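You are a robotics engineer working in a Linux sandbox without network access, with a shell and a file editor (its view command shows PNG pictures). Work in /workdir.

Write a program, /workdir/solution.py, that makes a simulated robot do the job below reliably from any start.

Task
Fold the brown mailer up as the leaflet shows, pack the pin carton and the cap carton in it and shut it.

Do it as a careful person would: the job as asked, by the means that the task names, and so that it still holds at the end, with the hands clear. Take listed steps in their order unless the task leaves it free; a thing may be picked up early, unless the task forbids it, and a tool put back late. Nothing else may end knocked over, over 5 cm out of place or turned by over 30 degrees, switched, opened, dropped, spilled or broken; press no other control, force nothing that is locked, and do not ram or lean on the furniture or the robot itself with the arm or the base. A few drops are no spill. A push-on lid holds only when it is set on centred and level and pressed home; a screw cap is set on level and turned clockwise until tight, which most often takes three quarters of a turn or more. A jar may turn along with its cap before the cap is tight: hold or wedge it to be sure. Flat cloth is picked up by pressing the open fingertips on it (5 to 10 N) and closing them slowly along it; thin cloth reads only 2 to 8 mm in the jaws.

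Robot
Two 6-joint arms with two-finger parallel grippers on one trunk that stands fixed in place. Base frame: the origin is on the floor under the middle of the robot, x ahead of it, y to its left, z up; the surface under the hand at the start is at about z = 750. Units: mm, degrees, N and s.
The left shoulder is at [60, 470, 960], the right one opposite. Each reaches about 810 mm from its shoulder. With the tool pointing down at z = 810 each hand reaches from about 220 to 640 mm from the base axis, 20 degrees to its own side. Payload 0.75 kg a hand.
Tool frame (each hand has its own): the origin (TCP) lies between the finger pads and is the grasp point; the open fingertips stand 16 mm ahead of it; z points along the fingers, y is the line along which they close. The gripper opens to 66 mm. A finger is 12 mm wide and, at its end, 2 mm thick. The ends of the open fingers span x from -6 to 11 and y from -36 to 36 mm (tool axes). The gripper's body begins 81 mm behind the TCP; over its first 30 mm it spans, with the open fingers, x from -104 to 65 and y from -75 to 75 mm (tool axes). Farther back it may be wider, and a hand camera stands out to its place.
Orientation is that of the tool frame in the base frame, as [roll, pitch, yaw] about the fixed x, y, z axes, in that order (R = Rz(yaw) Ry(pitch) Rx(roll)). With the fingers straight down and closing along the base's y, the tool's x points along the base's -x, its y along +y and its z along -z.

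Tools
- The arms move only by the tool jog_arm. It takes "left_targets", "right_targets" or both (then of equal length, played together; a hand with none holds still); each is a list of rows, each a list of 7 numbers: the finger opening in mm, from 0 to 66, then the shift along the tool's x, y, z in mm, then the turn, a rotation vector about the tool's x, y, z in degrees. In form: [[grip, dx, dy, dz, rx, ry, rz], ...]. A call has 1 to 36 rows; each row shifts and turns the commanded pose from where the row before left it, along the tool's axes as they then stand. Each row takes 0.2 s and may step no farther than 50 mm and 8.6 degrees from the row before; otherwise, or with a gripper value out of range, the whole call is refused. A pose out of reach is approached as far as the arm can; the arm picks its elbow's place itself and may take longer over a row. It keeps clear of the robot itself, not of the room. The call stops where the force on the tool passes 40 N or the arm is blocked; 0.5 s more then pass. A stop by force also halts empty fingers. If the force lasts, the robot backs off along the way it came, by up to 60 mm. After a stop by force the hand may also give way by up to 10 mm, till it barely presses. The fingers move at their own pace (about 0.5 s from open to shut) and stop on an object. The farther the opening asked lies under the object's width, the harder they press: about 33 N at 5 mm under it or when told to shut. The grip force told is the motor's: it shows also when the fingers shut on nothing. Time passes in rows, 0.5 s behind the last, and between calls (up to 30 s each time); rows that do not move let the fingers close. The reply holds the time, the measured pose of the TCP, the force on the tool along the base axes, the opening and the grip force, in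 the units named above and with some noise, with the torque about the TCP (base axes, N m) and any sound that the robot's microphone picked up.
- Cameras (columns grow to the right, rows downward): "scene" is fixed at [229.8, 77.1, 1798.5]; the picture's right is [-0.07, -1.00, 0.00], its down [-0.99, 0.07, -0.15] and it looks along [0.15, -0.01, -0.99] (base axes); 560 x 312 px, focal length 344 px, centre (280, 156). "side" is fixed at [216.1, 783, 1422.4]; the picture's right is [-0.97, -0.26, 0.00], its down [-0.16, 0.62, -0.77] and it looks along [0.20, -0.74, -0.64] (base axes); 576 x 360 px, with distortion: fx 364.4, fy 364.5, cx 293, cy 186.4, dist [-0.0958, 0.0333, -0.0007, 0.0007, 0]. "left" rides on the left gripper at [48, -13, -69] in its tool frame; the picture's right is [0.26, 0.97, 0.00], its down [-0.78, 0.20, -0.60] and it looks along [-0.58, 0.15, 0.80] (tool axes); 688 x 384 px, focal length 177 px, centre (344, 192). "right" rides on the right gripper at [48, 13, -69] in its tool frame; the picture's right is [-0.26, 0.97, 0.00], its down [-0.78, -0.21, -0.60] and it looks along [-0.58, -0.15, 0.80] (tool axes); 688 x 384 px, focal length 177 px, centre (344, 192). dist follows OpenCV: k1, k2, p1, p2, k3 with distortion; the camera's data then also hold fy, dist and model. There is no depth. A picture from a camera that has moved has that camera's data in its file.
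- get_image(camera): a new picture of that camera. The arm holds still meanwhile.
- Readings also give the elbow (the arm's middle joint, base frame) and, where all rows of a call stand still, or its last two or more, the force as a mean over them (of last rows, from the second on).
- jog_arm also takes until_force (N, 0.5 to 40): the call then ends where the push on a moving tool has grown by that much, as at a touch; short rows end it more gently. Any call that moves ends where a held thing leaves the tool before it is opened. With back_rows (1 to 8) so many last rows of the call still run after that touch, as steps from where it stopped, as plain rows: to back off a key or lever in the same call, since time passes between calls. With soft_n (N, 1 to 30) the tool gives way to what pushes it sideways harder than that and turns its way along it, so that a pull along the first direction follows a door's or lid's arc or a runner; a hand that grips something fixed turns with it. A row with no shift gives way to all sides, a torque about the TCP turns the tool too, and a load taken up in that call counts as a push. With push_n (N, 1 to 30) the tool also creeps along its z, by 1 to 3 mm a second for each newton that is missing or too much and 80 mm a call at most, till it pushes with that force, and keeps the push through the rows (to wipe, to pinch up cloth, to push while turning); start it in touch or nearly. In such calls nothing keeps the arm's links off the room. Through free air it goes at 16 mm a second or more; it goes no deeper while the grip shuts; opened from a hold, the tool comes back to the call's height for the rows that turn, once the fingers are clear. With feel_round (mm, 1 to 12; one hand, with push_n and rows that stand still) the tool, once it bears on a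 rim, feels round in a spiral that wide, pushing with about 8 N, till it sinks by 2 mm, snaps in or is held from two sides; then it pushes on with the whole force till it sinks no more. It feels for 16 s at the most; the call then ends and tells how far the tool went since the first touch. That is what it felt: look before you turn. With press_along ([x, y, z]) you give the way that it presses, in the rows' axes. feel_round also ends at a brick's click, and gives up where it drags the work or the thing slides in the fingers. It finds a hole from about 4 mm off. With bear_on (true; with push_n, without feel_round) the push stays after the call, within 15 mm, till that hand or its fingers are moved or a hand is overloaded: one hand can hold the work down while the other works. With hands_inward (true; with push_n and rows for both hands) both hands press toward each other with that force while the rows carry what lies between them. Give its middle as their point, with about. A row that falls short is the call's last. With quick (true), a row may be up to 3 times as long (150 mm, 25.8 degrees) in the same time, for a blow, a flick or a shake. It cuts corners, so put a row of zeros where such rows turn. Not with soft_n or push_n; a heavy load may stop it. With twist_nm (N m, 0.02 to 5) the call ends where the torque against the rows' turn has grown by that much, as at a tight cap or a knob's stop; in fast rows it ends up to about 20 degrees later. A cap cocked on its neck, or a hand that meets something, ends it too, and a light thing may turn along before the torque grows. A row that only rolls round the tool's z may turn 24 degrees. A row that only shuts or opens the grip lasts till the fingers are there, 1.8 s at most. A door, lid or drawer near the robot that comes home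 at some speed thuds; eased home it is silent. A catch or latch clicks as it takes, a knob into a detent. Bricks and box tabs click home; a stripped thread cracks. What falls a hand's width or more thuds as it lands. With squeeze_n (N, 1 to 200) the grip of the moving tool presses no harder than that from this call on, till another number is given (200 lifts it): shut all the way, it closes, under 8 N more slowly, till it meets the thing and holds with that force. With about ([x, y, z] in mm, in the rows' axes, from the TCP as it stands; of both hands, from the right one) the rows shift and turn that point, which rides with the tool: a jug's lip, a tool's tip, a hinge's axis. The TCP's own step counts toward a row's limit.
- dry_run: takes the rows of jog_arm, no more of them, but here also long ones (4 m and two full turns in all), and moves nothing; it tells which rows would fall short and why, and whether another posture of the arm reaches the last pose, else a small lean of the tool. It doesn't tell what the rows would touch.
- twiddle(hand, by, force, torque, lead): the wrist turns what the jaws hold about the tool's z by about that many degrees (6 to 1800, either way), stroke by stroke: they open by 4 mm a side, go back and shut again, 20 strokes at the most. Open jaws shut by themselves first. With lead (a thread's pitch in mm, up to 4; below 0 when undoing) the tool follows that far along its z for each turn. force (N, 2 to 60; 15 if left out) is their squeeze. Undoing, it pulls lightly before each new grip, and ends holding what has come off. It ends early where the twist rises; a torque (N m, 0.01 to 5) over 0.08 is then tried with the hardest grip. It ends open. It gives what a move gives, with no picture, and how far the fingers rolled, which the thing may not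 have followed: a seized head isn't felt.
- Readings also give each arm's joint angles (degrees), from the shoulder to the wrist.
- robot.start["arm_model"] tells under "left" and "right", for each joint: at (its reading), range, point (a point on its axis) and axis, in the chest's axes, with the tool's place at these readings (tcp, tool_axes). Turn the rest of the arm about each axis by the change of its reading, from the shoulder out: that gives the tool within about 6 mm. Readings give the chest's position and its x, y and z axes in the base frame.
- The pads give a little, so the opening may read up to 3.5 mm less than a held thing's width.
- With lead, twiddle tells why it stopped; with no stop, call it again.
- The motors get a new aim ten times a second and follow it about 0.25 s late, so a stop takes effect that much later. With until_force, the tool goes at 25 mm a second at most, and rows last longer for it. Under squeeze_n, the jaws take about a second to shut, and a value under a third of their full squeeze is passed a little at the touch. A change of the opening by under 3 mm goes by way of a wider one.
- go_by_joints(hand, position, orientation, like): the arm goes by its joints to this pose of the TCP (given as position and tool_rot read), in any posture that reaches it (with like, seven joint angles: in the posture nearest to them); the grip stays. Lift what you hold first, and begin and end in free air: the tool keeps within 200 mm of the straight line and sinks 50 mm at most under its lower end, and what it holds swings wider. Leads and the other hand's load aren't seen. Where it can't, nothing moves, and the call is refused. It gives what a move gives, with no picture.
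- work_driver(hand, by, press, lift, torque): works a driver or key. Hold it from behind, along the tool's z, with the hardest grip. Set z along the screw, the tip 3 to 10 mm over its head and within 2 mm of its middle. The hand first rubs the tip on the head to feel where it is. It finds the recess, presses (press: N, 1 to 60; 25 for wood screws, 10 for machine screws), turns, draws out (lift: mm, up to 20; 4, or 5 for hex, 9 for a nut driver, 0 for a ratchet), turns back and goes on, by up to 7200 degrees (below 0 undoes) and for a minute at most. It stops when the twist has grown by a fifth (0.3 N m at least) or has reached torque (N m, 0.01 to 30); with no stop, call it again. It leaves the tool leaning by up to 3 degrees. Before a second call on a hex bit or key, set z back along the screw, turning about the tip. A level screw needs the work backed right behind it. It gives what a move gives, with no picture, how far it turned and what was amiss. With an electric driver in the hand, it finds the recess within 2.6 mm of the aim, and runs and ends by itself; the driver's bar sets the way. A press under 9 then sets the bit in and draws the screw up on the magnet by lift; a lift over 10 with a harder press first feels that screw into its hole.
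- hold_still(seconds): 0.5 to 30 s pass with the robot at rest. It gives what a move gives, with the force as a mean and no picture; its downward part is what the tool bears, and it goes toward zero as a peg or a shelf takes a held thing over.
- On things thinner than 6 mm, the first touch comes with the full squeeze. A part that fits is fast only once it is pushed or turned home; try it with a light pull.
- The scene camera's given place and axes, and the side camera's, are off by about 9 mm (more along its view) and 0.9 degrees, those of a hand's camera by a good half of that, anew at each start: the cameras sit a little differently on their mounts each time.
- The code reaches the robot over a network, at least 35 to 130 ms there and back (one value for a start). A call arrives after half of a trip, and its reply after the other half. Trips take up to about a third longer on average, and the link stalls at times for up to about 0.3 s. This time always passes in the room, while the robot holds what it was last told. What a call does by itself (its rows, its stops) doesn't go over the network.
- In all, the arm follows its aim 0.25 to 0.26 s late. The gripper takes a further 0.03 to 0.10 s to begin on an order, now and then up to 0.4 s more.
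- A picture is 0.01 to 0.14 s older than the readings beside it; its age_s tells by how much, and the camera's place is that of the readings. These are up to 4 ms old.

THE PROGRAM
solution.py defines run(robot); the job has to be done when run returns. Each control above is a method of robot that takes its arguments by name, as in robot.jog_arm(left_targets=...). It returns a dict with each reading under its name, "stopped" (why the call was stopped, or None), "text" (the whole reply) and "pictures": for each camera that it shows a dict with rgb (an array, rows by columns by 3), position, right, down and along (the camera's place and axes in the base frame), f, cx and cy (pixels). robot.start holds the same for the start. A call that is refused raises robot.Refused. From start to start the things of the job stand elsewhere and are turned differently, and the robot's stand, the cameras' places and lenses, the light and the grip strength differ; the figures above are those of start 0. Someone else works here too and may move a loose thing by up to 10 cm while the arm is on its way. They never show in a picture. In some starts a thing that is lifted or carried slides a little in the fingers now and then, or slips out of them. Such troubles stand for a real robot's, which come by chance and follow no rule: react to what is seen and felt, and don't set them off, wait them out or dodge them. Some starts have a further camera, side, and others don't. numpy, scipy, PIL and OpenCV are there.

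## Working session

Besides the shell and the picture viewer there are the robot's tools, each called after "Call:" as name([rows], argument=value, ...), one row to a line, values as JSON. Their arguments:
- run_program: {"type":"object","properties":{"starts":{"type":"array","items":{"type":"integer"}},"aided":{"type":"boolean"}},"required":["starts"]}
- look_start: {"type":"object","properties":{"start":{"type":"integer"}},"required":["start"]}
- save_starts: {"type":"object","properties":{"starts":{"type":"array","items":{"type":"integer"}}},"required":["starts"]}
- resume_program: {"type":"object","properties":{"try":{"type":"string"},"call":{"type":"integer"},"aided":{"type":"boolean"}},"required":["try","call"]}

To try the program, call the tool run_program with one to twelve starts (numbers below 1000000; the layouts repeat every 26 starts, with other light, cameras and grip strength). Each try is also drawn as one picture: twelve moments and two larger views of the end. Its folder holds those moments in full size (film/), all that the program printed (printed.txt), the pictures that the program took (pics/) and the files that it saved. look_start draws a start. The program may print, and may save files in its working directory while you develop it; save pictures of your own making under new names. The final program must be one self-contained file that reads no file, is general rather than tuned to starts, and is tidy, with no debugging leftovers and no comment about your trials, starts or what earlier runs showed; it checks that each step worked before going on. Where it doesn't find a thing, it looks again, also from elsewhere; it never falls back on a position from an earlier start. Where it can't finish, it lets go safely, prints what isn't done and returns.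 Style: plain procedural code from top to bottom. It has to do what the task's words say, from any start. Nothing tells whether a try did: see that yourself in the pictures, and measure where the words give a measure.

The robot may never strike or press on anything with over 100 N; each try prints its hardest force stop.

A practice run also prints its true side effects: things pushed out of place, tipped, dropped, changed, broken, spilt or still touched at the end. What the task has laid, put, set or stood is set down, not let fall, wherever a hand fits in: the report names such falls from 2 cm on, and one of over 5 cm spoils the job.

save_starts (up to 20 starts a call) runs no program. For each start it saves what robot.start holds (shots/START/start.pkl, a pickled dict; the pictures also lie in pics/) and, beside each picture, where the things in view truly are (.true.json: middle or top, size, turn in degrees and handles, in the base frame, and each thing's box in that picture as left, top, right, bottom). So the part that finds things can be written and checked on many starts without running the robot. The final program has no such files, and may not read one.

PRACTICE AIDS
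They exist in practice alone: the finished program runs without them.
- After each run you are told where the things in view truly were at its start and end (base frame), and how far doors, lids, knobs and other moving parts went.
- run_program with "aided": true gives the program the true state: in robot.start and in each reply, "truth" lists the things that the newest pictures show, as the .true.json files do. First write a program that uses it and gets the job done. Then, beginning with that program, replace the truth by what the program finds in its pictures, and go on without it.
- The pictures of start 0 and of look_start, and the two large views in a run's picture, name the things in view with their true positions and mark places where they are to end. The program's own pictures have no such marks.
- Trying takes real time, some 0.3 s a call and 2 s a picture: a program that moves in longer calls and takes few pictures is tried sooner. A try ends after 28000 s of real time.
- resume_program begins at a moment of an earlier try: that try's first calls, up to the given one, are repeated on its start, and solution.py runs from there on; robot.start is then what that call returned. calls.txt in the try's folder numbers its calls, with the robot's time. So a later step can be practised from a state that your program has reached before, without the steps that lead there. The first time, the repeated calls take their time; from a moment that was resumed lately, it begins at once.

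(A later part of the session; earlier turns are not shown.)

View /workdir/view/ends_084_scene.png

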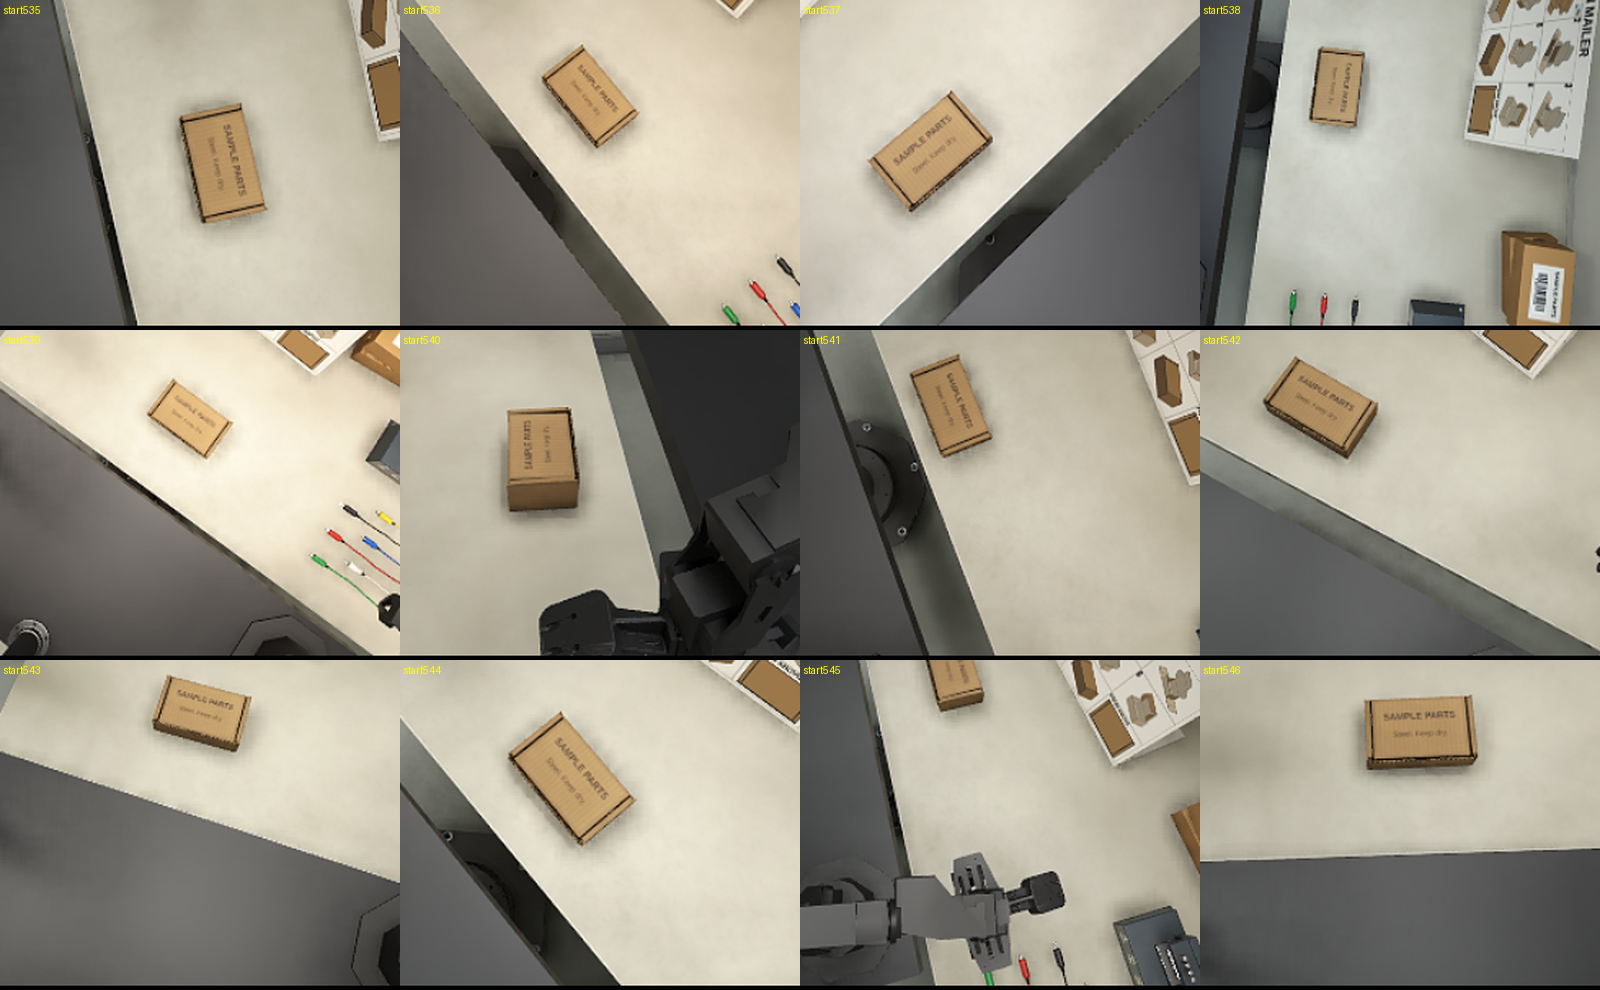

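View /workdir/view/ends_084_hand.png

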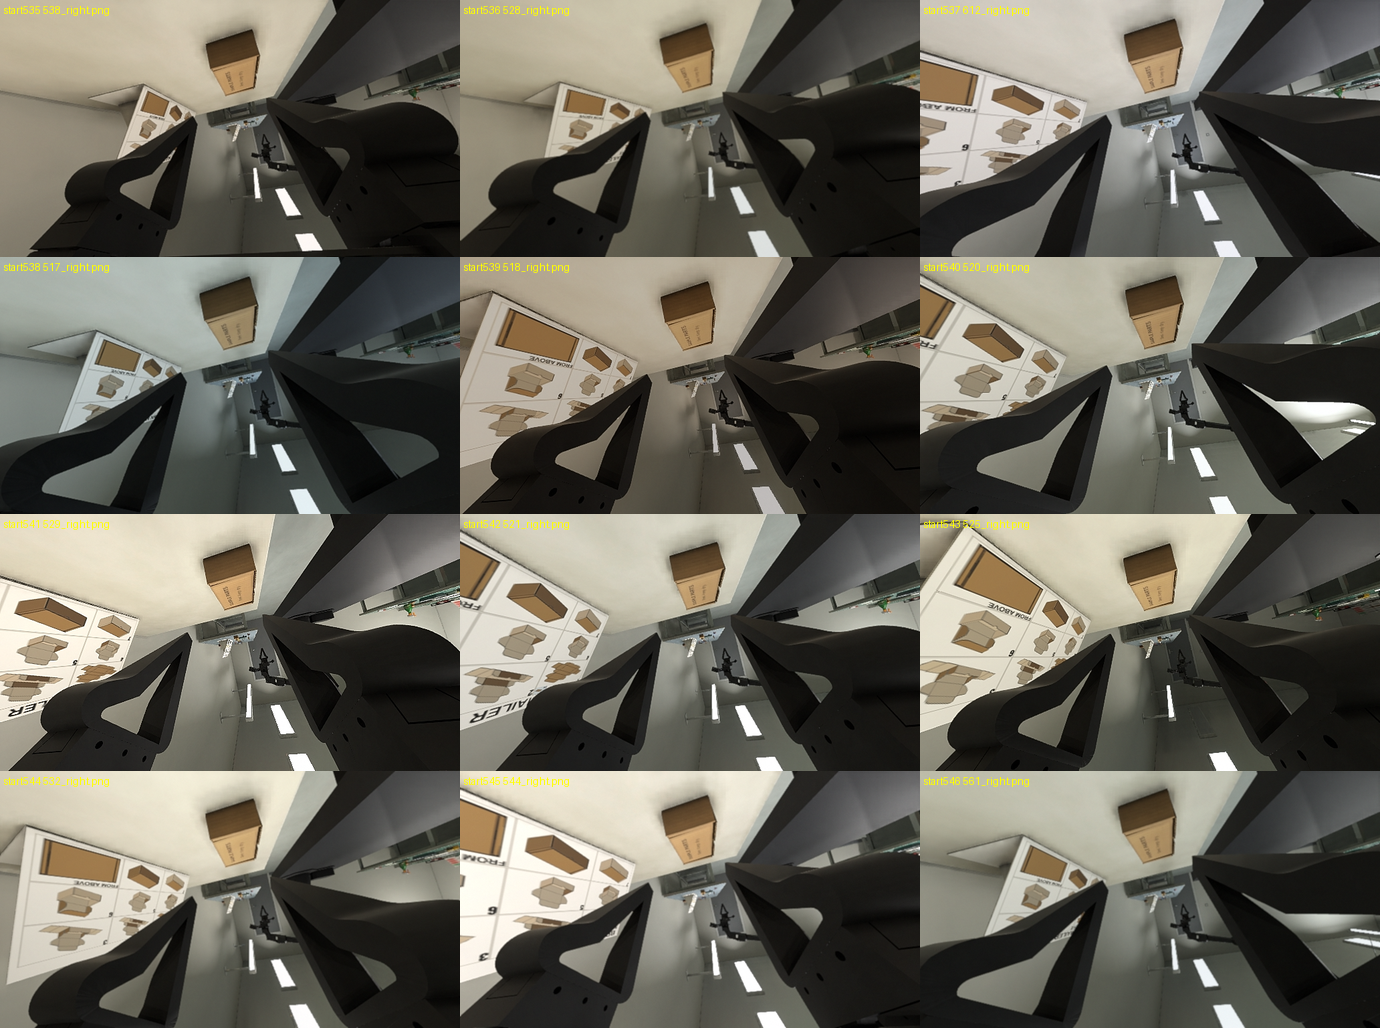

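Call:
run_program(starts=[547,548,549,550,551,552,553,554,555,556,557,558])

```text
start 547: the program ran to its end; ended at 1361 s after 540 calls; force stops 0; side effects: none; picture: runs/085_start547/film.png
truly, at the start (base frame, mm): brown mailer middle [306.0, 10.0, 751.0], turned -125.0 degrees; pin carton middle [358.0, 284.0, 758.0], turned 51.0 degrees; brown mailer inside top [309.0, 8.0, 753.0], turned -125.0 degrees; cap carton middle [309.0, -301.0, 759.0], turned -175.0 degrees; brown mailer left wall top middle [392.0, 134.0, 751.0], turned to -0.0 degrees (shut 90.0, open 0.0); brown mailer left inner wall middle [410.0, 160.0, 751.0], turned to -0.0 degrees (shut 90.0, open 0.0); brown mailer left outer wall middle [373.0, 107.0, 751.0], turned to -0.0 degrees (shut 90.0, open 0.0); brown mailer left front ear middle [302.0, 143.0, 751.0], turned to -0.0 degrees (shut 90.0, open 0.0); brown mailer left back ear middle [433.0, 52.0, 751.0], turned to 0.0 degrees (shut 90.0, open 0.0); brown mailer front wall middle [240.0, 56.0, 751.0], turned to 0.0 degrees (shut 90.0, open 0.0); brown mailer right back ear middle [310.0, -124.0, 751.0], turned to 0.0 degrees (shut 90.0, open 0.0); brown mailer right lid wing middle [381.0, -163.0, 751.0], turned to 0.0 degrees (shut 90.0, open 0.0); brown mailer left lid wing middle [494.0, -1.0, 751.0], turned to 0.0 degrees (shut 90.0, open 0.0); brown mailer back wall middle [372.0, -37.0, 751.0], turned to -0.0 degrees (shut 90.0, open 0.0); brown mailer right outer wall middle [238.0, -87.0, 751.0], turned to -0.0 degrees (shut 90.0, open 0.0); brown mailer right wall top middle [220.0, -114.0, 751.0], turned to -0.0 degrees (shut 90.0, open 0.0)
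truly, at the end (base frame, mm): brown mailer middle [386.0, 2.0, 751.0], turned -92.0 degrees; pin carton middle [389.0, 34.0, 761.0], turned -5.0 degrees; brown mailer inside top [390.0, 2.0, 753.0], turned -92.0 degrees; cap carton middle [383.0, -30.0, 762.0], turned -2.0 degrees; green plug middle [295.0, -555.0, 757.0], turned -90.0 degrees; red plug middle [367.0, -555.0, 757.0], turned -90.0 degrees; white plug middle [331.0, -633.0, 757.0], turned -90.0 degrees; black plug middle [439.0, -553.0, 757.0], turned -90.0 degrees; blue plug middle [403.0, -635.0, 757.0], turned -90.0 degrees; yellow plug middle [475.0, -635.0, 757.0], turned -90.0 degrees
truly, parts that move: brown mailer left wall top turns from 90 (shut) to 0 (open) degrees: -0 at the start, -0 to 99.3 on the way, 87.3 at the end; brown mailer left inner wall turns from 90 (shut) to 0 (open) degrees: -0 at the start, -0.1 to 122.4 on the way, 92 at the end; brown mailer left outer wall turns from 90 (shut) to 0 (open) degrees: -0 at the start, -0.1 to 90.4 on the way, 89.5 at the end; brown mailer left front ear turns from 90 (shut) to 0 (open) degrees: -0 at the start, -13.4 to 145 on the way, 89.4 at the end; brown mailer left back ear turns from 90 (shut) to 0 (open) degrees: 0 at the start, -33.2 to 145.1 on the way, 89.5 at the end; brown mailer front wall turns from 90 (shut) to 0 (open) degrees: 0 at the start, 0 to 141.3 on the way, 85.5 at the end; brown mailer right back ear turns from 90 (shut) to 0 (open) degrees: 0 at the start, -33.2 to 145.1 on the way, 89.5 at the end; brown mailer right lid wing turns from 90 (shut) to 0 (open) degrees: 0 at the start, -10.7 to 152.3 on the way, 90.2 at the end
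Trying to move the cap carton aside: the cap carton does not lie as it seemed to
Trying to raise the back wall: the wing did not come up
The mailer is folded, packed and shut.

start 548: the program ran to its end; ended at 1318 s after 540 calls; force stops 0; side effects: none; picture: runs/085_start548/film.png
truly, at the start (base frame, mm): brown mailer middle [390.0, 0.0, 751.0], turned -114.0 degrees; pin carton middle [493.0, 418.0, 758.0], turned 158.0 degrees; brown mailer inside top [394.0, -1.0, 753.0], turned -114.0 degrees; cap carton middle [373.0, -271.0, 759.0], turned 87.0 degrees; brown mailer right front ear middle [273.0, -65.0, 751.0], turned to -0.0 degrees (shut 90.0, open 0.0); brown mailer right outer wall middle [341.0, -107.0, 751.0], turned to -0.0 degrees (shut 90.0, open 0.0); brown mailer right wall top middle [328.0, -137.0, 751.0], turned to -0.0 degrees (shut 90.0, open 0.0); brown mailer right inner wall middle [315.0, -166.0, 751.0], turned to -0.0 degrees (shut 90.0, open 0.0); brown mailer front wall middle [317.0, 34.0, 751.0], turned to 0.0 degrees (shut 90.0, open 0.0); brown mailer right back ear middle [418.0, -131.0, 751.0], turned to 0.0 degrees (shut 90.0, open 0.0); brown mailer left front ear middle [362.0, 131.0, 751.0], turned to -0.0 degrees (shut 90.0, open 0.0); brown mailer back wall middle [464.0, -33.0, 751.0], turned to -0.0 degrees (shut 90.0, open 0.0); brown mailer left outer wall middle [439.0, 108.0, 751.0], turned to -0.0 degrees (shut 90.0, open 0.0); brown mailer left wall top middle [453.0, 137.0, 751.0], turned to -0.0 degrees (shut 90.0, open 0.0); brown mailer left inner wall middle [466.0, 167.0, 751.0], turned to -0.0 degrees (shut 90.0, open 0.0); brown mailer right lid wing middle [496.0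, -156.0, 751.0], turned to 0.0 degrees (shut 90.0, open 0.0)
truly, at the end (base frame, mm): brown mailer middle [390.0, 1.0, 751.0], turned -90.0 degrees; pin carton middle [391.0, 34.0, 761.0], turned -1.0 degrees; brown mailer inside top [394.0, 1.0, 753.0], turned -90.0 degrees; cap carton middle [386.0, -31.0, 762.0], turned 180.0 degrees; white plug middle [331.0, -533.0, 757.0], turned -90.0 degrees; green plug middle [295.0, -455.0, 757.0], turned -90.0 degrees; red plug middle [367.0, -455.0, 757.0], turned -90.0 degrees; blue plug middle [403.0, -535.0, 757.0], turned -90.0 degrees; black plug middle [439.0, -453.0, 757.0], turned -90.0 degrees; yellow plug middle [475.0, -535.0, 757.0], turned -90.0 degrees
truly, parts that move: brown mailer right front ear turns from 90 (shut) to 0 (open) degrees: -0 at the start, -14.5 to 145.7 on the way, 89.4 at the end; brown mailer right outer wall turns from 90 (shut) to 0 (open) degrees: -0 at the start, -1.4 to 90.4 on the way, 89.5 at the end; brown mailer right wall top turns from 90 (shut) to 0 (open) degrees: -0 at the start, -0.7 to 99.5 on the way, 92.7 at the end; brown mailer right inner wall turns from 90 (shut) to 0 (open) degrees: -0 at the start, -0.4 to 100 on the way, 86.6 at the end; brown mailer front wall turns from 90 (shut) to 0 (open) degrees: 0 at the start, 0 to 141.8 on the way, 87.1 at the end; brown mailer right back ear turns from 90 (shut) to 0 (open) degrees: 0 at the start, -39.2 to 143.7 on the way, 89.5 at the end; brown mailer left front ear turns from 90 (shut) to 0 (open) degrees: -0 at the start, -14.5 to 146 on the way, 89.4 at the end; brown mailer back wall turns from 90 (shut) to 0 (open) degrees: -0 at the start, -0 to 151 on the way, 91.3 at the end
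Trying to move the cap carton aside: the cap carton does not lie as it seemed to
Trying to fold in the right ears: the front wall slid in the fingers that hold it
The mailer is folded, packed and shut.

start 549: the program ran to its end; ended at 1256 s after 492 calls; force stops 0; side effects: none; picture: runs/085_start549/film.png
truly, at the start (base frame, mm): brown mailer middle [359.0, -51.0, 751.0], turned -94.0 degrees; pin carton middle [306.0, 294.0, 758.0], turned 57.0 degrees; brown mailer inside top [363.0, -51.0, 753.0], turned -94.0 degrees; cap carton middle [465.0, -283.0, 759.0], turned 7.0 degrees; brown mailer right outer wall middle [351.0, -169.0, 751.0], turned to -0.0 degrees (shut 90.0, open 0.0); brown mailer right wall top middle [349.0, -202.0, 751.0], turned to -0.0 degrees (shut 90.0, open 0.0); brown mailer right inner wall middle [347.0, -234.0, 751.0], turned to -0.0 degrees (shut 90.0, open 0.0); brown mailer right back ear middle [431.0, -163.0, 751.0], turned to 0.0 degrees (shut 90.0, open 0.0); brown mailer right front ear middle [273.0, -153.0, 751.0], turned to -0.0 degrees (shut 90.0, open 0.0); brown mailer back wall middle [440.0, -56.0, 751.0], turned to -0.0 degrees (shut 90.0, open 0.0); brown mailer right lid wing middle [513.0, -160.0, 751.0], turned to 0.0 degrees (shut 90.0, open 0.0); brown mailer left wall top middle [368.0, 99.0, 751.0], turned to -0.0 degrees (shut 90.0, open 0.0); brown mailer left outer wall middle [366.0, 67.0, 751.0], turned to -0.0 degrees (shut 90.0, open 0.0); brown mailer left inner wall middle [370.0, 131.0, 751.0], turned to -0.0 degrees (shut 90.0, open 0.0); brown mailer left front ear middle [286.0, 61.0, 751.0], turned to -0.0 degrees (shut 90.0, open 0.0); brown mailer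 front wall middle [278.0, -46.0, 751.0], turned to 0.0 degrees (shut 90.0, open 0.0)
truly, at the end (base frame, mm): brown mailer middle [398.0, -1.0, 751.0], turned -89.0 degrees; pin carton middle [398.0, 29.0, 761.0], turned 2.0 degrees; brown mailer inside top [402.0, -1.0, 753.0], turned -89.0 degrees; cap carton middle [398.0, -37.0, 762.0], turned 2.0 degrees; green plug middle [295.0, -555.0, 757.0], turned -90.0 degrees; red plug middle [367.0, -555.0, 757.0], turned -90.0 degrees; white plug middle [331.0, -633.0, 757.0], turned -90.0 degrees; black plug middle [439.0, -553.0, 757.0], turned -90.0 degrees; blue plug middle [403.0, -635.0, 757.0], turned -90.0 degrees; yellow plug middle [475.0, -635.0, 757.0], turned -90.0 degrees
truly, parts that move: brown mailer right outer wall turns from 90 (shut) to 0 (open) degrees: -0 at the start, -1.5 to 90.4 on the way, 89.5 at the end; brown mailer right wall top turns from 90 (shut) to 0 (open) degrees: -0 at the start, -1 to 99 on the way, 92.6 at the end; brown mailer right inner wall turns from 90 (shut) to 0 (open) degrees: -0 at the start, -0.5 to 101.2 on the way, 86.7 at the end; brown mailer right back ear turns from 90 (shut) to 0 (open) degrees: 0 at the start, -32 to 144.2 on the way, 89.5 at the end; brown mailer right front ear turns from 90 (shut) to 0 (open) degrees: -0 at the start, -12 to 146 on the way, 89.4 at the end; brown mailer back wall turns from 90 (shut) to 0 (open) degrees: -0 at the start, -0 to 149.2 on the way, 91.3 at the end; brown mailer right lid wing turns from 90 (shut) to 0 (open) degrees: 0 at the start, -11.1 to 154.5 on the way, 92 at the end; brown mailer left wall top turns from 90 (shut) to 0 (open) degrees: -0 at the start, -0.1 to 98.4 on the way, 92.4 at the end
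The mailer is folded, packed and shut.

start 550: the program ran to its end; ended at 1268 s after 498 calls; force stops 0; side effects: none; picture: runs/085_start550/film.png
truly, at the start (base frame, mm): brown mailer middle [307.0, 38.0, 751.0], turned -110.0 degrees; pin carton middle [419.0, 331.0, 758.0], turned -1.0 degrees; brown mailer inside top [311.0, 37.0, 753.0], turned -110.0 degrees; cap carton middle [497.0, -163.0, 759.0], turned 172.0 degrees; brown mailer left inner wall middle [369.0, 210.0, 751.0], turned to -0.0 degrees (shut 90.0, open 0.0); brown mailer left wall top middle [358.0, 180.0, 751.0], turned to -0.0 degrees (shut 90.0, open 0.0); brown mailer left outer wall middle [347.0, 149.0, 751.0], turned to -0.0 degrees (shut 90.0, open 0.0); brown mailer left front ear middle [268.0, 166.0, 751.0], turned to -0.0 degrees (shut 90.0, open 0.0); brown mailer left back ear middle [418.0, 113.0, 751.0], turned to 0.0 degrees (shut 90.0, open 0.0); brown mailer right outer wall middle [267.0, -73.0, 751.0], turned to -0.0 degrees (shut 90.0, open 0.0); brown mailer right wall top middle [256.0, -104.0, 751.0], turned to -0.0 degrees (shut 90.0, open 0.0); brown mailer right back ear middle [346.0, -90.0, 751.0], turned to 0.0 degrees (shut 90.0, open 0.0); brown mailer right inner wall middle [245.0, -134.0, 751.0], turned to -0.0 degrees (shut 90.0, open 0.0); brown mailer right front ear middle [196.0, -36.0, 751.0], turned to -0.0 degrees (shut 90.0, open 0.0); brown mailer back wall middle [383.0, 11.0, 751.0], turned to -0.0 degrees (shut 90.0, open 0.0); brown mailer front wall middle [231.0, 66.0, 751.0], turned to 0.0 degrees (shut 90.0, open 0.0)
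truly, at the end (base frame, mm): brown mailer middle [389.0, 8.0, 751.0], turned -90.0 degrees; pin carton middle [391.0, 38.0, 761.0], turned 0.0 degrees; brown mailer inside top [393.0, 8.0, 753.0], turned -90.0 degrees; cap carton middle [383.0, -28.0, 762.0], turned 179.0 degrees; green plug middle [295.0, -555.0, 757.0], turned -90.0 degrees; red plug middle [367.0, -555.0, 757.0], turned -90.0 degrees; white plug middle [331.0, -633.0, 757.0], turned -90.0 degrees; black plug middle [439.0, -553.0, 757.0], turned -90.0 degrees; blue plug middle [403.0, -635.0, 757.0], turned -90.0 degrees; yellow plug middle [475.0, -635.0, 757.0], turned -90.0 degrees
truly, parts that move: brown mailer left inner wall turns from 90 (shut) to 0 (open) degrees: -0 at the start, -0 to 116.8 on the way, 87.9 at the end; brown mailer left wall top turns from 90 (shut) to 0 (open) degrees: -0 at the start, -0 to 99.7 on the way, 91.3 at the end; brown mailer left outer wall turns from 90 (shut) to 0 (open) degrees: -0 at the start, -0.1 to 90.4 on the way, 89.5 at the end; brown mailer left front ear turns from 90 (shut) to 0 (open) degrees: -0 at the start, -11.6 to 144.9 on the way, 89.4 at the end; brown mailer left back ear turns from 90 (shut) to 0 (open) degrees: 0 at the start, -34.8 to 148.3 on the way, 89.5 at the end; brown mailer right outer wall turns from 90 (shut) to 0 (open) degrees: -0 at the start, -1.4 to 90.4 on the way, 89.5 at the end; brown mailer right wall top turns from 90 (shut) to 0 (open) degrees: -0 at the start, -0.1 to 99.4 on the way, 90.8 at the end; brown mailer right back ear turns from 90 (shut) to 0 (open) degrees: 0 at the start, -34.8 to 143.7 on the way, 89.5 at the end
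The mailer is folded, packed and shut.

start 551: the program ran to its end; ended at 1322 s after 521 calls; force stops 0; side effects: none; picture: runs/085_start551/film.png
truly, at the start (base frame, mm): brown mailer middle [347.0, 13.0, 751.0], turned -97.0 degrees; pin carton middle [307.0, 330.0, 758.0], turned -135.0 degrees; brown mailer inside top [351.0, 13.0, 753.0], turned -97.0 degrees; cap carton middle [402.0, -326.0, 759.0], turned 80.0 degrees; brown mailer right wall top middle [328.0, -136.0, 751.0], turned to -0.0 degrees (shut 90.0, open 0.0); brown mailer right outer wall middle [332.0, -104.0, 751.0], turned to -0.0 degrees (shut 90.0, open 0.0); brown mailer right inner wall middle [324.0, -168.0, 751.0], turned to -0.0 degrees (shut 90.0, open 0.0); brown mailer right back ear middle [412.0, -103.0, 751.0], turned to 0.0 degrees (shut 90.0, open 0.0); brown mailer right front ear middle [255.0, -83.0, 751.0], turned to -0.0 degrees (shut 90.0, open 0.0); brown mailer left front ear middle [282.0, 130.0, 751.0], turned to -0.0 degrees (shut 90.0, open 0.0); brown mailer left outer wall middle [363.0, 130.0, 751.0], turned to -0.0 degrees (shut 90.0, open 0.0); brown mailer left wall top middle [367.0, 163.0, 751.0], turned to -0.0 degrees (shut 90.0, open 0.0); brown mailer left inner wall middle [371.0, 195.0, 751.0], turned to -0.0 degrees (shut 90.0, open 0.0); brown mailer back wall middle [428.0, 3.0, 751.0], turned to -0.0 degrees (shut 90.0, open 0.0); brown mailer front wall middle [267.0, 24.0, 751.0], turned to 0.0 degrees (shut 90.0, open 0.0); brown mailer right lid wing middle [494.0, -105.0, 751.0], turned to 0.0 degrees (shut 90.0, open 0.0)
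truly, at the end (base frame, mm): brown mailer middle [389.0, 2.0, 751.0], turned -91.0 degrees; pin carton middle [385.0, 33.0, 761.0], turned -2.0 degrees; brown mailer inside top [393.0, 2.0, 753.0], turned -91.0 degrees; cap carton middle [383.0, -31.0, 762.0], turned 180.0 degrees; green plug middle [295.0, -505.0, 757.0], turned -90.0 degrees; red plug middle [367.0, -505.0, 757.0], turned -90.0 degrees; white plug middle [331.0, -583.0, 757.0], turned -90.0 degrees; blue plug middle [403.0, -585.0, 757.0], turned -90.0 degrees; black plug middle [439.0, -503.0, 757.0], turned -90.0 degrees; yellow plug middle [475.0, -585.0, 757.0], turned -90.0 degrees
truly, parts that move: brown mailer right wall top turns from 90 (shut) to 0 (open) degrees: -0 at the start, -0.1 to 99.1 on the way, 92.8 at the end; brown mailer right outer wall turns from 90 (shut) to 0 (open) degrees: -0 at the start, -1.6 to 90.4 on the way, 89.5 at the end; brown mailer right inner wall turns from 90 (shut) to 0 (open) degrees: -0 at the start, -0.1 to 99.4 on the way, 86.5 at the end; brown mailer right back ear turns from 90 (shut) to 0 (open) degrees: 0 at the start, -28.6 to 145.2 on the way, 89.5 at the end; brown mailer right front ear turns from 90 (shut) to 0 (open) degrees: -0 at the start, -9.8 to 145 on the way, 89.4 at the end; brown mailer left front ear turns from 90 (shut) to 0 (open) degrees: -0 at the start, -9.8 to 148 on the way, 89.4 at the end; brown mailer left outer wall turns from 90 (shut) to 0 (open) degrees: -0 at the start, -0.1 to 90.4 on the way, 89.5 at the end; brown mailer left wall top turns from 90 (shut) to 0 (open) degrees: -0 at the start, -0 to 99.5 on the way, 92.7 at the end
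Trying to pack the pin carton: a carton slipped out of the fingers
The mailer is folded, packed and shut.

start 552: the program ran to its end; ended at 1262 s after 492 calls; force stops 0; side effects: none; picture: runs/085_start552/film.png
truly, at the start (base frame, mm): brown mailer middle [309.0, -26.0, 751.0], turned -103.0 degrees; pin carton middle [427.0, 301.0, 758.0], turned -121.0 degrees; brown mailer inside top [313.0, -27.0, 753.0], turned -103.0 degrees; cap carton middle [284.0, -317.0, 759.0], turned 104.0 degrees; brown mailer left wall top middle [344.0, 121.0, 751.0], turned to -0.0 degrees (shut 90.0, open 0.0); brown mailer left inner wall middle [351.0, 152.0, 751.0], turned to -0.0 degrees (shut 90.0, open 0.0); brown mailer left outer wall middle [336.0, 89.0, 751.0], turned to -0.0 degrees (shut 90.0, open 0.0); brown mailer left front ear middle [257.0, 97.0, 751.0], turned to -0.0 degrees (shut 90.0, open 0.0); brown mailer left back ear middle [411.0, 61.0, 751.0], turned to 0.0 degrees (shut 90.0, open 0.0); brown mailer right back ear middle [362.0, -148.0, 751.0], turned to 0.0 degrees (shut 90.0, open 0.0); brown mailer right inner wall middle [267.0, -204.0, 751.0], turned to -0.0 degrees (shut 90.0, open 0.0); brown mailer right wall top middle [275.0, -172.0, 751.0], turned to -0.0 degrees (shut 90.0, open 0.0); brown mailer right lid wing middle [443.0, -158.0, 751.0], turned to 0.0 degrees (shut 90.0, open 0.0); brown mailer right outer wall middle [282.0, -140.0, 751.0], turned to -0.0 degrees (shut 90.0, open 0.0); brown mailer front wall middle [231.0, -7.0, 751.0], turned to 0.0 degrees (shut 90.0, open 0.0); brown mailer left lid wing middle [488.0, 33.0, 751.0], turned to 0.0 degrees (shut 90.0, open 0.0)
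truly, at the end (base frame, mm): brown mailer middle [394.0, 5.0, 751.0], turned -92.0 degrees; pin carton middle [397.0, 33.0, 761.0], turned 176.0 degrees; brown mailer inside top [398.0, 4.0, 753.0], turned -92.0 degrees; cap carton middle [394.0, -29.0, 762.0], turned 179.0 degrees; green plug middle [295.0, -555.0, 757.0], turned -90.0 degrees; red plug middle [367.0, -555.0, 757.0], turned -90.0 degrees; white plug middle [331.0, -633.0, 757.0], turned -90.0 degrees; black plug middle [439.0, -553.0, 757.0], turned -90.0 degrees; blue plug middle [403.0, -635.0, 757.0], turned -90.0 degrees; yellow plug middle [475.0, -635.0, 757.0], turned -90.0 degrees
truly, parts that move: brown mailer left wall top turns from 90 (shut) to 0 (open) degrees: -0 at the start, -0.3 to 98.3 on the way, 86.1 at the end; brown mailer left inner wall turns from 90 (shut) to 0 (open) degrees: -0 at the start, -0.2 to 122.4 on the way, 93.1 at the end; brown mailer left outer wall turns from 90 (shut) to 0 (open) degrees: -0 at the start, -0.1 to 90.4 on the way, 89.5 at the end; brown mailer left front ear turns from 90 (shut) to 0 (open) degrees: -0 at the start, -8.8 to 140.5 on the way, 89.4 at the end; brown mailer left back ear turns from 90 (shut) to 0 (open) degrees: 0 at the start, -36.9 to 143 on the way, 89.5 at the end; brown mailer right back ear turns from 90 (shut) to 0 (open) degrees: 0 at the start, -36.9 to 144.5 on the way, 89.5 at the end; brown mailer right inner wall turns from 90 (shut) to 0 (open) degrees: -0 at the start, -0.3 to 119.6 on the way, 88.1 at the end; brown mailer right wall top turns from 90 (shut) to 0 (open) degrees: -0 at the start, -0.2 to 98.6 on the way, 91.2 at the end
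The mailer is folded, packed and shut.

start 553: the program ran to its end; ended at 907 s after 366 calls; force stops 0; side effects: none; picture: runs/085_start553/film.png
truly, at the start (base frame, mm): brown mailer middle [321.0, -54.0, 751.0], turned -124.0 degrees; pin carton middle [410.0, 285.0, 758.0], turned 27.0 degrees; brown mailer inside top [324.0, -57.0, 753.0], turned -124.0 degrees; cap carton middle [319.0, -334.0, 759.0], turned -172.0 degrees; brown mailer left front ear middle [315.0, 79.0, 751.0], turned to -0.0 degrees (shut 90.0, open 0.0); brown mailer left outer wall middle [387.0, 43.0, 751.0], turned to -0.0 degrees (shut 90.0, open 0.0); brown mailer left wall top middle [406.0, 71.0, 751.0], turned to -0.0 degrees (shut 90.0, open 0.0); brown mailer left inner wall middle [424.0, 97.0, 751.0], turned to -0.0 degrees (shut 90.0, open 0.0); brown mailer right back ear middle [327.0, -188.0, 751.0], turned to 0.0 degrees (shut 90.0, open 0.0); brown mailer right lid wing middle [399.0, -226.0, 751.0], turned to 0.0 degrees (shut 90.0, open 0.0); brown mailer back wall middle [388.0, -100.0, 751.0], turned to -0.0 degrees (shut 90.0, open 0.0); brown mailer lid middle [454.0, -144.0, 751.0], turned to -0.0 degrees (shut 90.0, open 0.0); brown mailer front wall middle [254.0, -9.0, 751.0], turned to 0.0 degrees (shut 90.0, open 0.0); brown mailer left back ear middle [447.0, -10.0, 751.0], turned to 0.0 degrees (shut 90.0, open 0.0); brown mailer right outer wall middle [255.0, -152.0, 751.0], turned to -0.0 degrees (shut 90.0, open 0.0); brown mailer right wall top middle [237.0, -179.0, 751.0], turned to -0.0 degrees (shut 90.0, open 0.0)
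truly, at the end (base frame, mm): brown mailer middle [376.0, 12.0, 752.0], turned -91.0 degrees; pin carton middle [539.0, 313.0, 758.0], turned 41.0 degrees; brown mailer inside top [380.0, 11.0, 753.0], turned -91.0 degrees; cap carton middle [470.0, -323.0, 759.0], turned 140.0 degrees; green plug middle [295.0, -605.0, 757.0], turned -90.0 degrees; red plug middle [367.0, -605.0, 757.0], turned -90.0 degrees; black plug middle [439.0, -603.0, 757.0], turned -90.0 degrees; white plug middle [331.0, -683.0, 757.0], turned -90.0 degrees; blue plug middle [403.0, -685.0, 757.0], turned -90.0 degrees; yellow plug middle [475.0, -685.0, 757.0], turned -90.0 degrees
truly, parts that move: brown mailer left front ear turns from 90 (shut) to 0 (open) degrees: -0 at the start, -12.6 to 140.3 on the way, 89.4 at the end; brown mailer left outer wall turns from 90 (shut) to 0 (open) degrees: -0 at the start, -0.1 to 90.4 on the way, 89.5 at the end; brown mailer left wall top turns from 90 (shut) to 0 (open) degrees: -0 at the start, -0 to 98.3 on the way, 95 at the end; brown mailer left inner wall turns from 90 (shut) to 0 (open) degrees: -0 at the start, -0 to 109.2 on the way, 84.3 at the end; brown mailer right back ear turns from 90 (shut) to 0 (open) degrees: 0 at the start, -43.6 to 146.8 on the way, 86.6 at the end; brown mailer right lid wing turns from 90 (shut) to 0 (open) degrees: 0 at the start, -11.1 to 59.3 on the way, -1 at the end; brown mailer back wall turns from 90 (shut) to 0 (open) degrees: -0 at the start, -0 to 152.1 on the way, 90.2 at the end; brown mailer lid turns from 90 (shut) to 0 (open) degrees: -0 at the start, -4.8 to 1.3 on the way, -0.2 at the end
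Trying to roll the right side wall over: go_by_joints was refused: it found no way there; nothing moved
Trying to roll the right side wall over: the mailer is not seen as it should be
Trying to roll the right side wall over: the mailer is not seen as it should be
Trying to roll the right side wall over: the mailer is not seen as it should be
Trying to roll the right side wall over: the mailer is not seen as it should be
Trying to roll the right side wall over: the mailer is not seen as it should be
Not done: roll the right side wall over; see that both side walls hold; pack the pin carton; pack the cap carton; fold the tuck flap and the left wing; fold the right wing; shut the lid

start 554: the program ran to its end; ended at 1230 s after 493 calls; force stops 0; side effects: none; picture: runs/085_start554/film.png
truly, at the start (base frame, mm): brown mailer middle [395.0, -1.0, 751.0], turned -89.0 degrees; pin carton middle [552.0, 268.0, 758.0], turned 50.0 degrees; brown mailer inside top [399.0, 0.0, 753.0], turned -89.0 degrees; cap carton middle [401.0, -291.0, 759.0], turned 64.0 degrees; brown mailer right front ear middle [318.0, -110.0, 751.0], turned to -0.0 degrees (shut 90.0, open 0.0); brown mailer right outer wall middle [398.0, -119.0, 751.0], turned to -0.0 degrees (shut 90.0, open 0.0); brown mailer left front ear middle [313.0, 105.0, 751.0], turned to -0.0 degrees (shut 90.0, open 0.0); brown mailer right wall top middle [399.0, -151.0, 751.0], turned to -0.0 degrees (shut 90.0, open 0.0); brown mailer left outer wall middle [392.0, 117.0, 751.0], turned to -0.0 degrees (shut 90.0, open 0.0); brown mailer left wall top middle [392.0, 150.0, 751.0], turned to -0.0 degrees (shut 90.0, open 0.0); brown mailer right inner wall middle [400.0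, -183.0, 751.0], turned to -0.0 degrees (shut 90.0, open 0.0); brown mailer left inner wall middle [391.0, 182.0, 751.0], turned to -0.0 degrees (shut 90.0, open 0.0); brown mailer front wall middle [315.0, -3.0, 751.0], turned to 0.0 degrees (shut 90.0, open 0.0); brown mailer right back ear middle [477.0, -106.0, 751.0], turned to 0.0 degrees (shut 90.0, open 0.0); brown mailer left back ear middle [472.0, 109.0, 751.0], turned to 0.0 degrees (shut 90.0, open 0.0); brown mailer back wall middle [476.0, 1.0, 751.0], turned to -0.0 degrees (shut 90.0, open 0.0)
truly, at the end (base frame, mm): brown mailer middle [390.0, 5.0, 751.0], turned -91.0 degrees; pin carton middle [389.0, 36.0, 761.0], turned -1.0 degrees; brown mailer inside top [394.0, 4.0, 753.0], turned -91.0 degrees; cap carton middle [388.0, -30.0, 762.0], turned 179.0 degrees; green plug middle [345.0, -555.0, 757.0], turned -90.0 degrees; red plug middle [417.0, -555.0, 757.0], turned -90.0 degrees; white plug middle [381.0, -633.0, 757.0], turned -90.0 degrees; blue plug middle [453.0, -635.0, 757.0], turned -90.0 degrees; black plug middle [489.0, -553.0, 757.0], turned -90.0 degrees; yellow plug middle [525.0, -635.0, 757.0], turned -90.0 degrees
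truly, parts that move: brown mailer right front ear turns from 90 (shut) to 0 (open) degrees: -0 at the start, -8.8 to 142.4 on the way, 89.4 at the end; brown mailer right outer wall turns from 90 (shut) to 0 (open) degrees: -0 at the start, -1 to 90.4 on the way, 89.5 at the end; brown mailer left front ear turns from 90 (shut) to 0 (open) degrees: -0 at the start, -8.8 to 142.5 on the way, 89.4 at the end; brown mailer right wall top turns from 90 (shut) to 0 (open) degrees: -0 at the start, -0.6 to 99.3 on the way, 92.5 at the end; brown mailer left outer wall turns from 90 (shut) to 0 (open) degrees: -0 at the start, -0.1 to 90.4 on the way, 89.5 at the end; brown mailer left wall top turns from 90 (shut) to 0 (open) degrees: -0 at the start, -0 to 98.8 on the way, 92.3 at the end; brown mailer right inner wall turns from 90 (shut) to 0 (open) degrees: -0 at the start, -0.2 to 100.7 on the way, 86.8 at the end; brown mailer left inner wall turns from 90 (shut) to 0 (open) degrees: -0 at the start, -0.1 to 102.2 on the way, 86.9 at the end
The mailer is folded, packed and shut.

start 555: the program ran to its end; ended at 1262 s after 488 calls; force stops 0; side effects: none; picture: runs/085_start555/film.png
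truly, at the start (base frame, mm): brown mailer middle [355.0, -44.0, 751.0], turned -77.0 degrees; pin carton middle [342.0, 241.0, 758.0], turned -112.0 degrees; brown mailer inside top [359.0, -43.0, 753.0], turned -77.0 degrees; cap carton middle [569.0, -387.0, 759.0], turned 65.0 degrees; brown mailer right wall top middle [388.0, -191.0, 751.0], turned to -0.0 degrees (shut 90.0, open 0.0); brown mailer right outer wall middle [381.0, -159.0, 751.0], turned to -0.0 degrees (shut 90.0, open 0.0); brown mailer right inner wall middle [395.0, -222.0, 751.0], turned to -0.0 degrees (shut 90.0, open 0.0); brown mailer left wall top middle [322.0, 103.0, 751.0], turned to -0.0 degrees (shut 90.0, open 0.0); brown mailer left inner wall middle [315.0, 134.0, 751.0], turned to -0.0 degrees (shut 90.0, open 0.0); brown mailer left outer wall middle [329.0, 71.0, 751.0], turned to -0.0 degrees (shut 90.0, open 0.0); brown mailer right front ear middle [301.0, -166.0, 751.0], turned to -0.0 degrees (shut 90.0, open 0.0); brown mailer left back ear middle [409.0, 78.0, 751.0], turned to 0.0 degrees (shut 90.0, open 0.0); brown mailer right back ear middle [456.0, -131.0, 751.0], turned to 0.0 degrees (shut 90.0, open 0.0); brown mailer left front ear middle [254.0, 43.0, 751.0], turned to -0.0 degrees (shut 90.0, open 0.0); brown mailer front wall middle [276.0, -62.0, 751.0], turned to 0.0 degrees (shut 90.0, open 0.0); brown mailer left lid wing middle [490.0, 87.0, 751.0], turned to 0.0 degrees (shut 90.0, open 0.0)
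truly, at the end (base frame, mm): brown mailer middle [394.0, 4.0, 751.0], turned -90.0 degrees; pin carton middle [395.0, 39.0, 761.0], turned 180.0 degrees; brown mailer inside top [398.0, 4.0, 753.0], turned -90.0 degrees; cap carton middle [394.0, -29.0, 762.0], turned 180.0 degrees; green plug middle [345.0, -605.0, 757.0], turned -90.0 degrees; red plug middle [417.0, -605.0, 757.0], turned -90.0 degrees; white plug middle [381.0, -683.0, 757.0], turned -90.0 degrees; black plug middle [489.0, -603.0, 757.0], turned -90.0 degrees; blue plug middle [453.0, -685.0, 757.0], turned -90.0 degrees; yellow plug middle [525.0, -685.0, 757.0], turned -90.0 degrees
truly, parts that move: brown mailer right wall top turns from 90 (shut) to 0 (open) degrees: -0 at the start, -0.6 to 98.2 on the way, 91.3 at the end; brown mailer right outer wall turns from 90 (shut) to 0 (open) degrees: -0 at the start, -1.5 to 90.4 on the way, 89.5 at the end; brown mailer right inner wall turns from 90 (shut) to 0 (open) degrees: -0 at the start, -0.2 to 119.1 on the way, 88 at the end; brown mailer left wall top turns from 90 (shut) to 0 (open) degrees: -0 at the start, -0.9 to 98.7 on the way, 92.8 at the end; brown mailer left inner wall turns from 90 (shut) to 0 (open) degrees: -0 at the start, -1.1 to 101.3 on the way, 86.4 at the end; brown mailer left outer wall turns from 90 (shut) to 0 (open) degrees: -0 at the start, -0.1 to 90.4 on the way, 89.5 at the end; brown mailer right front ear turns from 90 (shut) to 0 (open) degrees: -0 at the start, -14.3 to 143.3 on the way, 89.4 at the end; brown mailer left back ear turns from 90 (shut) to 0 (open) degrees: 0 at the start, -35.5 to 142.7 on the way, 89.5 at the end
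The mailer is folded, packed and shut.

start 556: the program ran to its end; ended at 1314 s after 517 calls; force stops 0; side effects: none; picture: runs/085_start556/film.png
truly, at the start (base frame, mm): brown mailer middle [361.0, 148.0, 751.0], turned -116.0 degrees; pin carton middle [364.0, 397.0, 758.0], turned 87.0 degrees; brown mailer inside top [365.0, 146.0, 753.0], turned -116.0 degrees; cap carton middle [528.0, -188.0, 759.0], turned -79.0 degrees; brown mailer right inner wall middle [281.0, -17.0, 751.0], turned to -0.0 degrees (shut 90.0, open 0.0); brown mailer right wall top middle [295.0, 12.0, 751.0], turned to -0.0 degrees (shut 90.0, open 0.0); brown mailer right outer wall middle [309.0, 42.0, 751.0], turned to -0.0 degrees (shut 90.0, open 0.0); brown mailer right front ear middle [242.0, 86.0, 751.0], turned to -0.0 degrees (shut 90.0, open 0.0); brown mailer right back ear middle [385.0, 16.0, 751.0], turned to 0.0 degrees (shut 90.0, open 0.0); brown mailer left wall top middle [427.0, 283.0, 751.0], turned to -0.0 degrees (shut 90.0, open 0.0); brown mailer left outer wall middle [413.0, 254.0, 751.0], turned to -0.0 degrees (shut 90.0, open 0.0); brown mailer left inner wall middle [442.0, 312.0, 751.0], turned to -0.0 degrees (shut 90.0, open 0.0); brown mailer left front ear middle [337.0, 279.0, 751.0], turned to -0.0 degrees (shut 90.0, open 0.0); brown mailer right lid wing middle [462.0, -11.0, 751.0], turned to 0.0 degrees (shut 90.0, open 0.0); brown mailer front wall middle [289.0, 183.0, 751.0], turned to 0.0 degrees (shut 90.0, open 0.0); brown mailer back wall middle [434.0, 112.0, 751.0], turned to -0.0 degrees (shut 90.0, open 0.0)
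truly, at the end (base frame, mm): brown mailer middle [387.0, 3.0, 751.0], turned -91.0 degrees; pin carton middle [384.0, 35.0, 761.0], turned -1.0 degrees; brown mailer inside top [391.0, 3.0, 753.0], turned -91.0 degrees; cap carton middle [386.0, -30.0, 762.0], turned 0.0 degrees; white plug middle [331.0, -533.0, 757.0], turned -90.0 degrees; green plug middle [295.0, -455.0, 757.0], turned -90.0 degrees; red plug middle [367.0, -455.0, 757.0], turned -90.0 degrees; blue plug middle [403.0, -535.0, 757.0], turned -90.0 degrees; black plug middle [439.0, -453.0, 757.0], turned -90.0 degrees; yellow plug middle [475.0, -535.0, 757.0], turned -90.0 degrees
truly, parts that move: brown mailer right inner wall turns from 90 (shut) to 0 (open) degrees: -0 at the start, -0.1 to 104.6 on the way, 86.7 at the end; brown mailer right wall top turns from 90 (shut) to 0 (open) degrees: -0 at the start, -0.5 to 98.4 on the way, 92.6 at the end; brown mailer right outer wall turns from 90 (shut) to 0 (open) degrees: -0 at the start, -1.3 to 90.4 on the way, 89.5 at the end; brown mailer right front ear turns from 90 (shut) to 0 (open) degrees: -0 at the start, -14.7 to 142.6 on the way, 89.4 at the end; brown mailer right back ear turns from 90 (shut) to 0 (open) degrees: 0 at the start, -31.3 to 143.7 on the way, 89.5 at the end; brown mailer left wall top turns from 90 (shut) to 0 (open) degrees: -0 at the start, -0.4 to 98.6 on the way, 92.9 at the end; brown mailer left outer wall turns from 90 (shut) to 0 (open) degrees: -0 at the start, -0.1 to 90.4 on the way, 89.5 at the end; brown mailer left inner wall turns from 90 (shut) to 0 (open) degrees: -0 at the start, -0.4 to 100.9 on the way, 86.4 at the end
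Trying to pack the pin carton: a carton slipped out of the fingers
The mailer is folded, packed and shut.

start 557: the program ran to its end; ended at 1232 s after 482 calls; force stops 0; side effects: none; picture: runs/085_start557/film.png
truly, at the start (base frame, mm): brown mailer middle [300.0, -83.0, 751.0], turned -66.0 degrees; pin carton middle [385.0, 143.0, 758.0], turned -122.0 degrees; brown mailer inside top [303.0, -82.0, 753.0], turned -66.0 degrees; cap carton middle [295.0, -326.0, 759.0], turned 116.0 degrees; brown mailer left back ear middle [328.0, 47.0, 751.0], turned to 0.0 degrees (shut 90.0, open 0.0); brown mailer left lid wing middle [406.0, 72.0, 751.0], turned to 0.0 degrees (shut 90.0, open 0.0); brown mailer left wall top middle [238.0, 54.0, 751.0], turned to -0.0 degrees (shut 90.0, open 0.0); brown mailer left outer wall middle [251.0, 24.0, 751.0], turned to -0.0 degrees (shut 90.0, open 0.0); brown mailer left inner wall middle [225.0, 83.0, 751.0], turned to -0.0 degrees (shut 90.0, open 0.0); brown mailer back wall middle [374.0, -50.0, 751.0], turned to -0.0 degrees (shut 90.0, open 0.0); brown mailer lid middle [446.0, -18.0, 751.0], turned to -0.0 degrees (shut 90.0, open 0.0); brown mailer tuck flap middle [515.0, 13.0, 751.0], turned to -0.0 degrees (shut 90.0, open 0.0); brown mailer left front ear middle [183.0, -18.0, 751.0], turned to -0.0 degrees (shut 90.0, open 0.0); brown mailer right inner wall middle [374.0, -250.0, 751.0], turned to -0.0 degrees (shut 90.0, open 0.0); brown mailer right wall top middle [361.0, -221.0, 751.0], turned to -0.0 degrees (shut 90.0, open 0.0); brown mailer front wall middle [226.0, -116.0, 751.0], turned to 0.0 degrees (shut 90.0, open 0.0)
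truly, at the end (base frame, mm): brown mailer middle [388.0, 0.0, 751.0], turned -93.0 degrees; pin carton middle [390.0, 35.0, 761.0], turned 175.0 degrees; brown mailer inside top [392.0, 0.0, 753.0], turned -93.0 degrees; cap carton middle [384.0, -33.0, 762.0], turned 176.0 degrees; red plug middle [317.0, -655.0, 757.0], turned -90.0 degrees; green plug middle [245.0, -655.0, 757.0], turned -90.0 degrees; black plug middle [389.0, -653.0, 757.0], turned -90.0 degrees; white plug middle [281.0, -733.0, 757.0], turned -90.0 degrees; blue plug middle [353.0, -735.0, 757.0], turned -90.0 degrees; yellow plug middle [425.0, -735.0, 757.0], turned -90.0 degrees
truly, parts that move: brown mailer left back ear turns from 90 (shut) to 0 (open) degrees: 0 at the start, -40.1 to 147.9 on the way, 89.5 at the end; brown mailer left lid wing turns from 90 (shut) to 0 (open) degrees: 0 at the start, 0 to 155.1 on the way, 91.3 at the end; brown mailer left wall top turns from 90 (shut) to 0 (open) degrees: -0 at the start, -0 to 99.2 on the way, 92.4 at the end; brown mailer left outer wall turns from 90 (shut) to 0 (open) degrees: -0 at the start, -0.1 to 90.4 on the way, 89.5 at the end; brown mailer left inner wall turns from 90 (shut) to 0 (open) degrees: -0 at the start, -0 to 100.7 on the way, 86.9 at the end; brown mailer back wall turns from 90 (shut) to 0 (open) degrees: -0 at the start, -0.1 to 151.2 on the way, 91.3 at the end; brown mailer lid turns from 90 (shut) to 0 (open) degrees: -0 at the start, -4 to 91.4 on the way, 91.4 at the end; brown mailer tuck flap turns from 90 (shut) to 0 (open) degrees: -0 at the start, -0.6 to 121.3 on the way, 88 at the end
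The mailer is folded, packed and shut.

start 558: the program ran to its end; ended at 1262 s after 502 calls; force stops 0; side effects: none; picture: runs/085_start558/film.png
truly, at the start (base frame, mm): brown mailer middle [326.0, -7.0, 751.0], turned -70.0 degrees; pin carton middle [315.0, 318.0, 758.0], turned 84.0 degrees; brown mailer inside top [330.0, -5.0, 753.0], turned -70.0 degrees; cap carton middle [348.0, -275.0, 759.0], turned 25.0 degrees; brown mailer left back ear middle [364.0, 121.0, 751.0], turned to 0.0 degrees (shut 90.0, open 0.0); brown mailer left lid wing middle [444.0, 140.0, 751.0], turned to 0.0 degrees (shut 90.0, open 0.0); brown mailer left wall top middle [275.0, 135.0, 751.0], turned to -0.0 degrees (shut 90.0, open 0.0); brown mailer left outer wall middle [286.0, 104.0, 751.0], turned to -0.0 degrees (shut 90.0, open 0.0); brown mailer left inner wall middle [264.0, 165.0, 751.0], turned to -0.0 degrees (shut 90.0, open 0.0); brown mailer back wall middle [402.0, 21.0, 751.0], turned to -0.0 degrees (shut 90.0, open 0.0); brown mailer lid middle [477.0, 48.0, 751.0], turned to -0.0 degrees (shut 90.0, open 0.0); brown mailer right inner wall middle [388.0, -179.0, 751.0], turned to -0.0 degrees (shut 90.0, open 0.0); brown mailer right wall top middle [377.0, -149.0, 751.0], turned to -0.0 degrees (shut 90.0, open 0.0); brown mailer right outer wall middle [366.0, -118.0, 751.0], turned to -0.0 degrees (shut 90.0, open 0.0); brown mailer left front ear middle [215.0, 67.0, 751.0], turned to -0.0 degrees (shut 90.0, open 0.0); brown mailer right front ear middle [288.0, -135.0, 751.0], turned to -0.0 degrees (shut 90.0, open 0.0)
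truly, at the end (base frame, mm): brown mailer middle [386.0, 12.0, 751.0], turned -92.0 degrees; pin carton middle [386.0, 44.0, 761.0], turned -2.0 degrees; brown mailer inside top [390.0, 12.0, 753.0], turned -92.0 degrees; cap carton middle [386.0, -21.0, 762.0], turned -2.0 degrees; green plug middle [295.0, -555.0, 757.0], turned -90.0 degrees; red plug middle [367.0, -555.0, 757.0], turned -90.0 degrees; white plug middle [331.0, -633.0, 757.0], turned -90.0 degrees; black plug middle [439.0, -553.0, 757.0], turned -90.0 degrees; blue plug middle [403.0, -635.0, 757.0], turned -90.0 degrees; yellow plug middle [475.0, -635.0, 757.0], turned -90.0 degrees
truly, parts that move: brown mailer left back ear turns from 90 (shut) to 0 (open) degrees: 0 at the start, -36.6 to 144.6 on the way, 89.5 at the end; brown mailer left lid wing turns from 90 (shut) to 0 (open) degrees: 0 at the start, 0 to 158.9 on the way, 89.5 at the end; brown mailer left wall top turns from 90 (shut) to 0 (open) degrees: -0 at the start, -9.4 to 99.2 on the way, 92.2 at the end; brown mailer left outer wall turns from 90 (shut) to 0 (open) degrees: -0 at the start, -0.1 to 90.4 on the way, 89.5 at the end; brown mailer left inner wall turns from 90 (shut) to 0 (open) degrees: -0 at the start, -10.1 to 119.4 on the way, 87 at the end; brown mailer back wall turns from 90 (shut) to 0 (open) degrees: -0 at the start, -0.1 to 150.3 on the way, 91.3 at the end; brown mailer lid turns from 90 (shut) to 0 (open) degrees: -0 at the start, -1.1 to 91.4 on the way, 91.4 at the end; brown mailer right inner wall turns from 90 (shut) to 0 (open) degrees: -0 at the start, -0.4 to 101.4 on the way, 86.7 at the end
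The mailer is folded, packed and shut.
```

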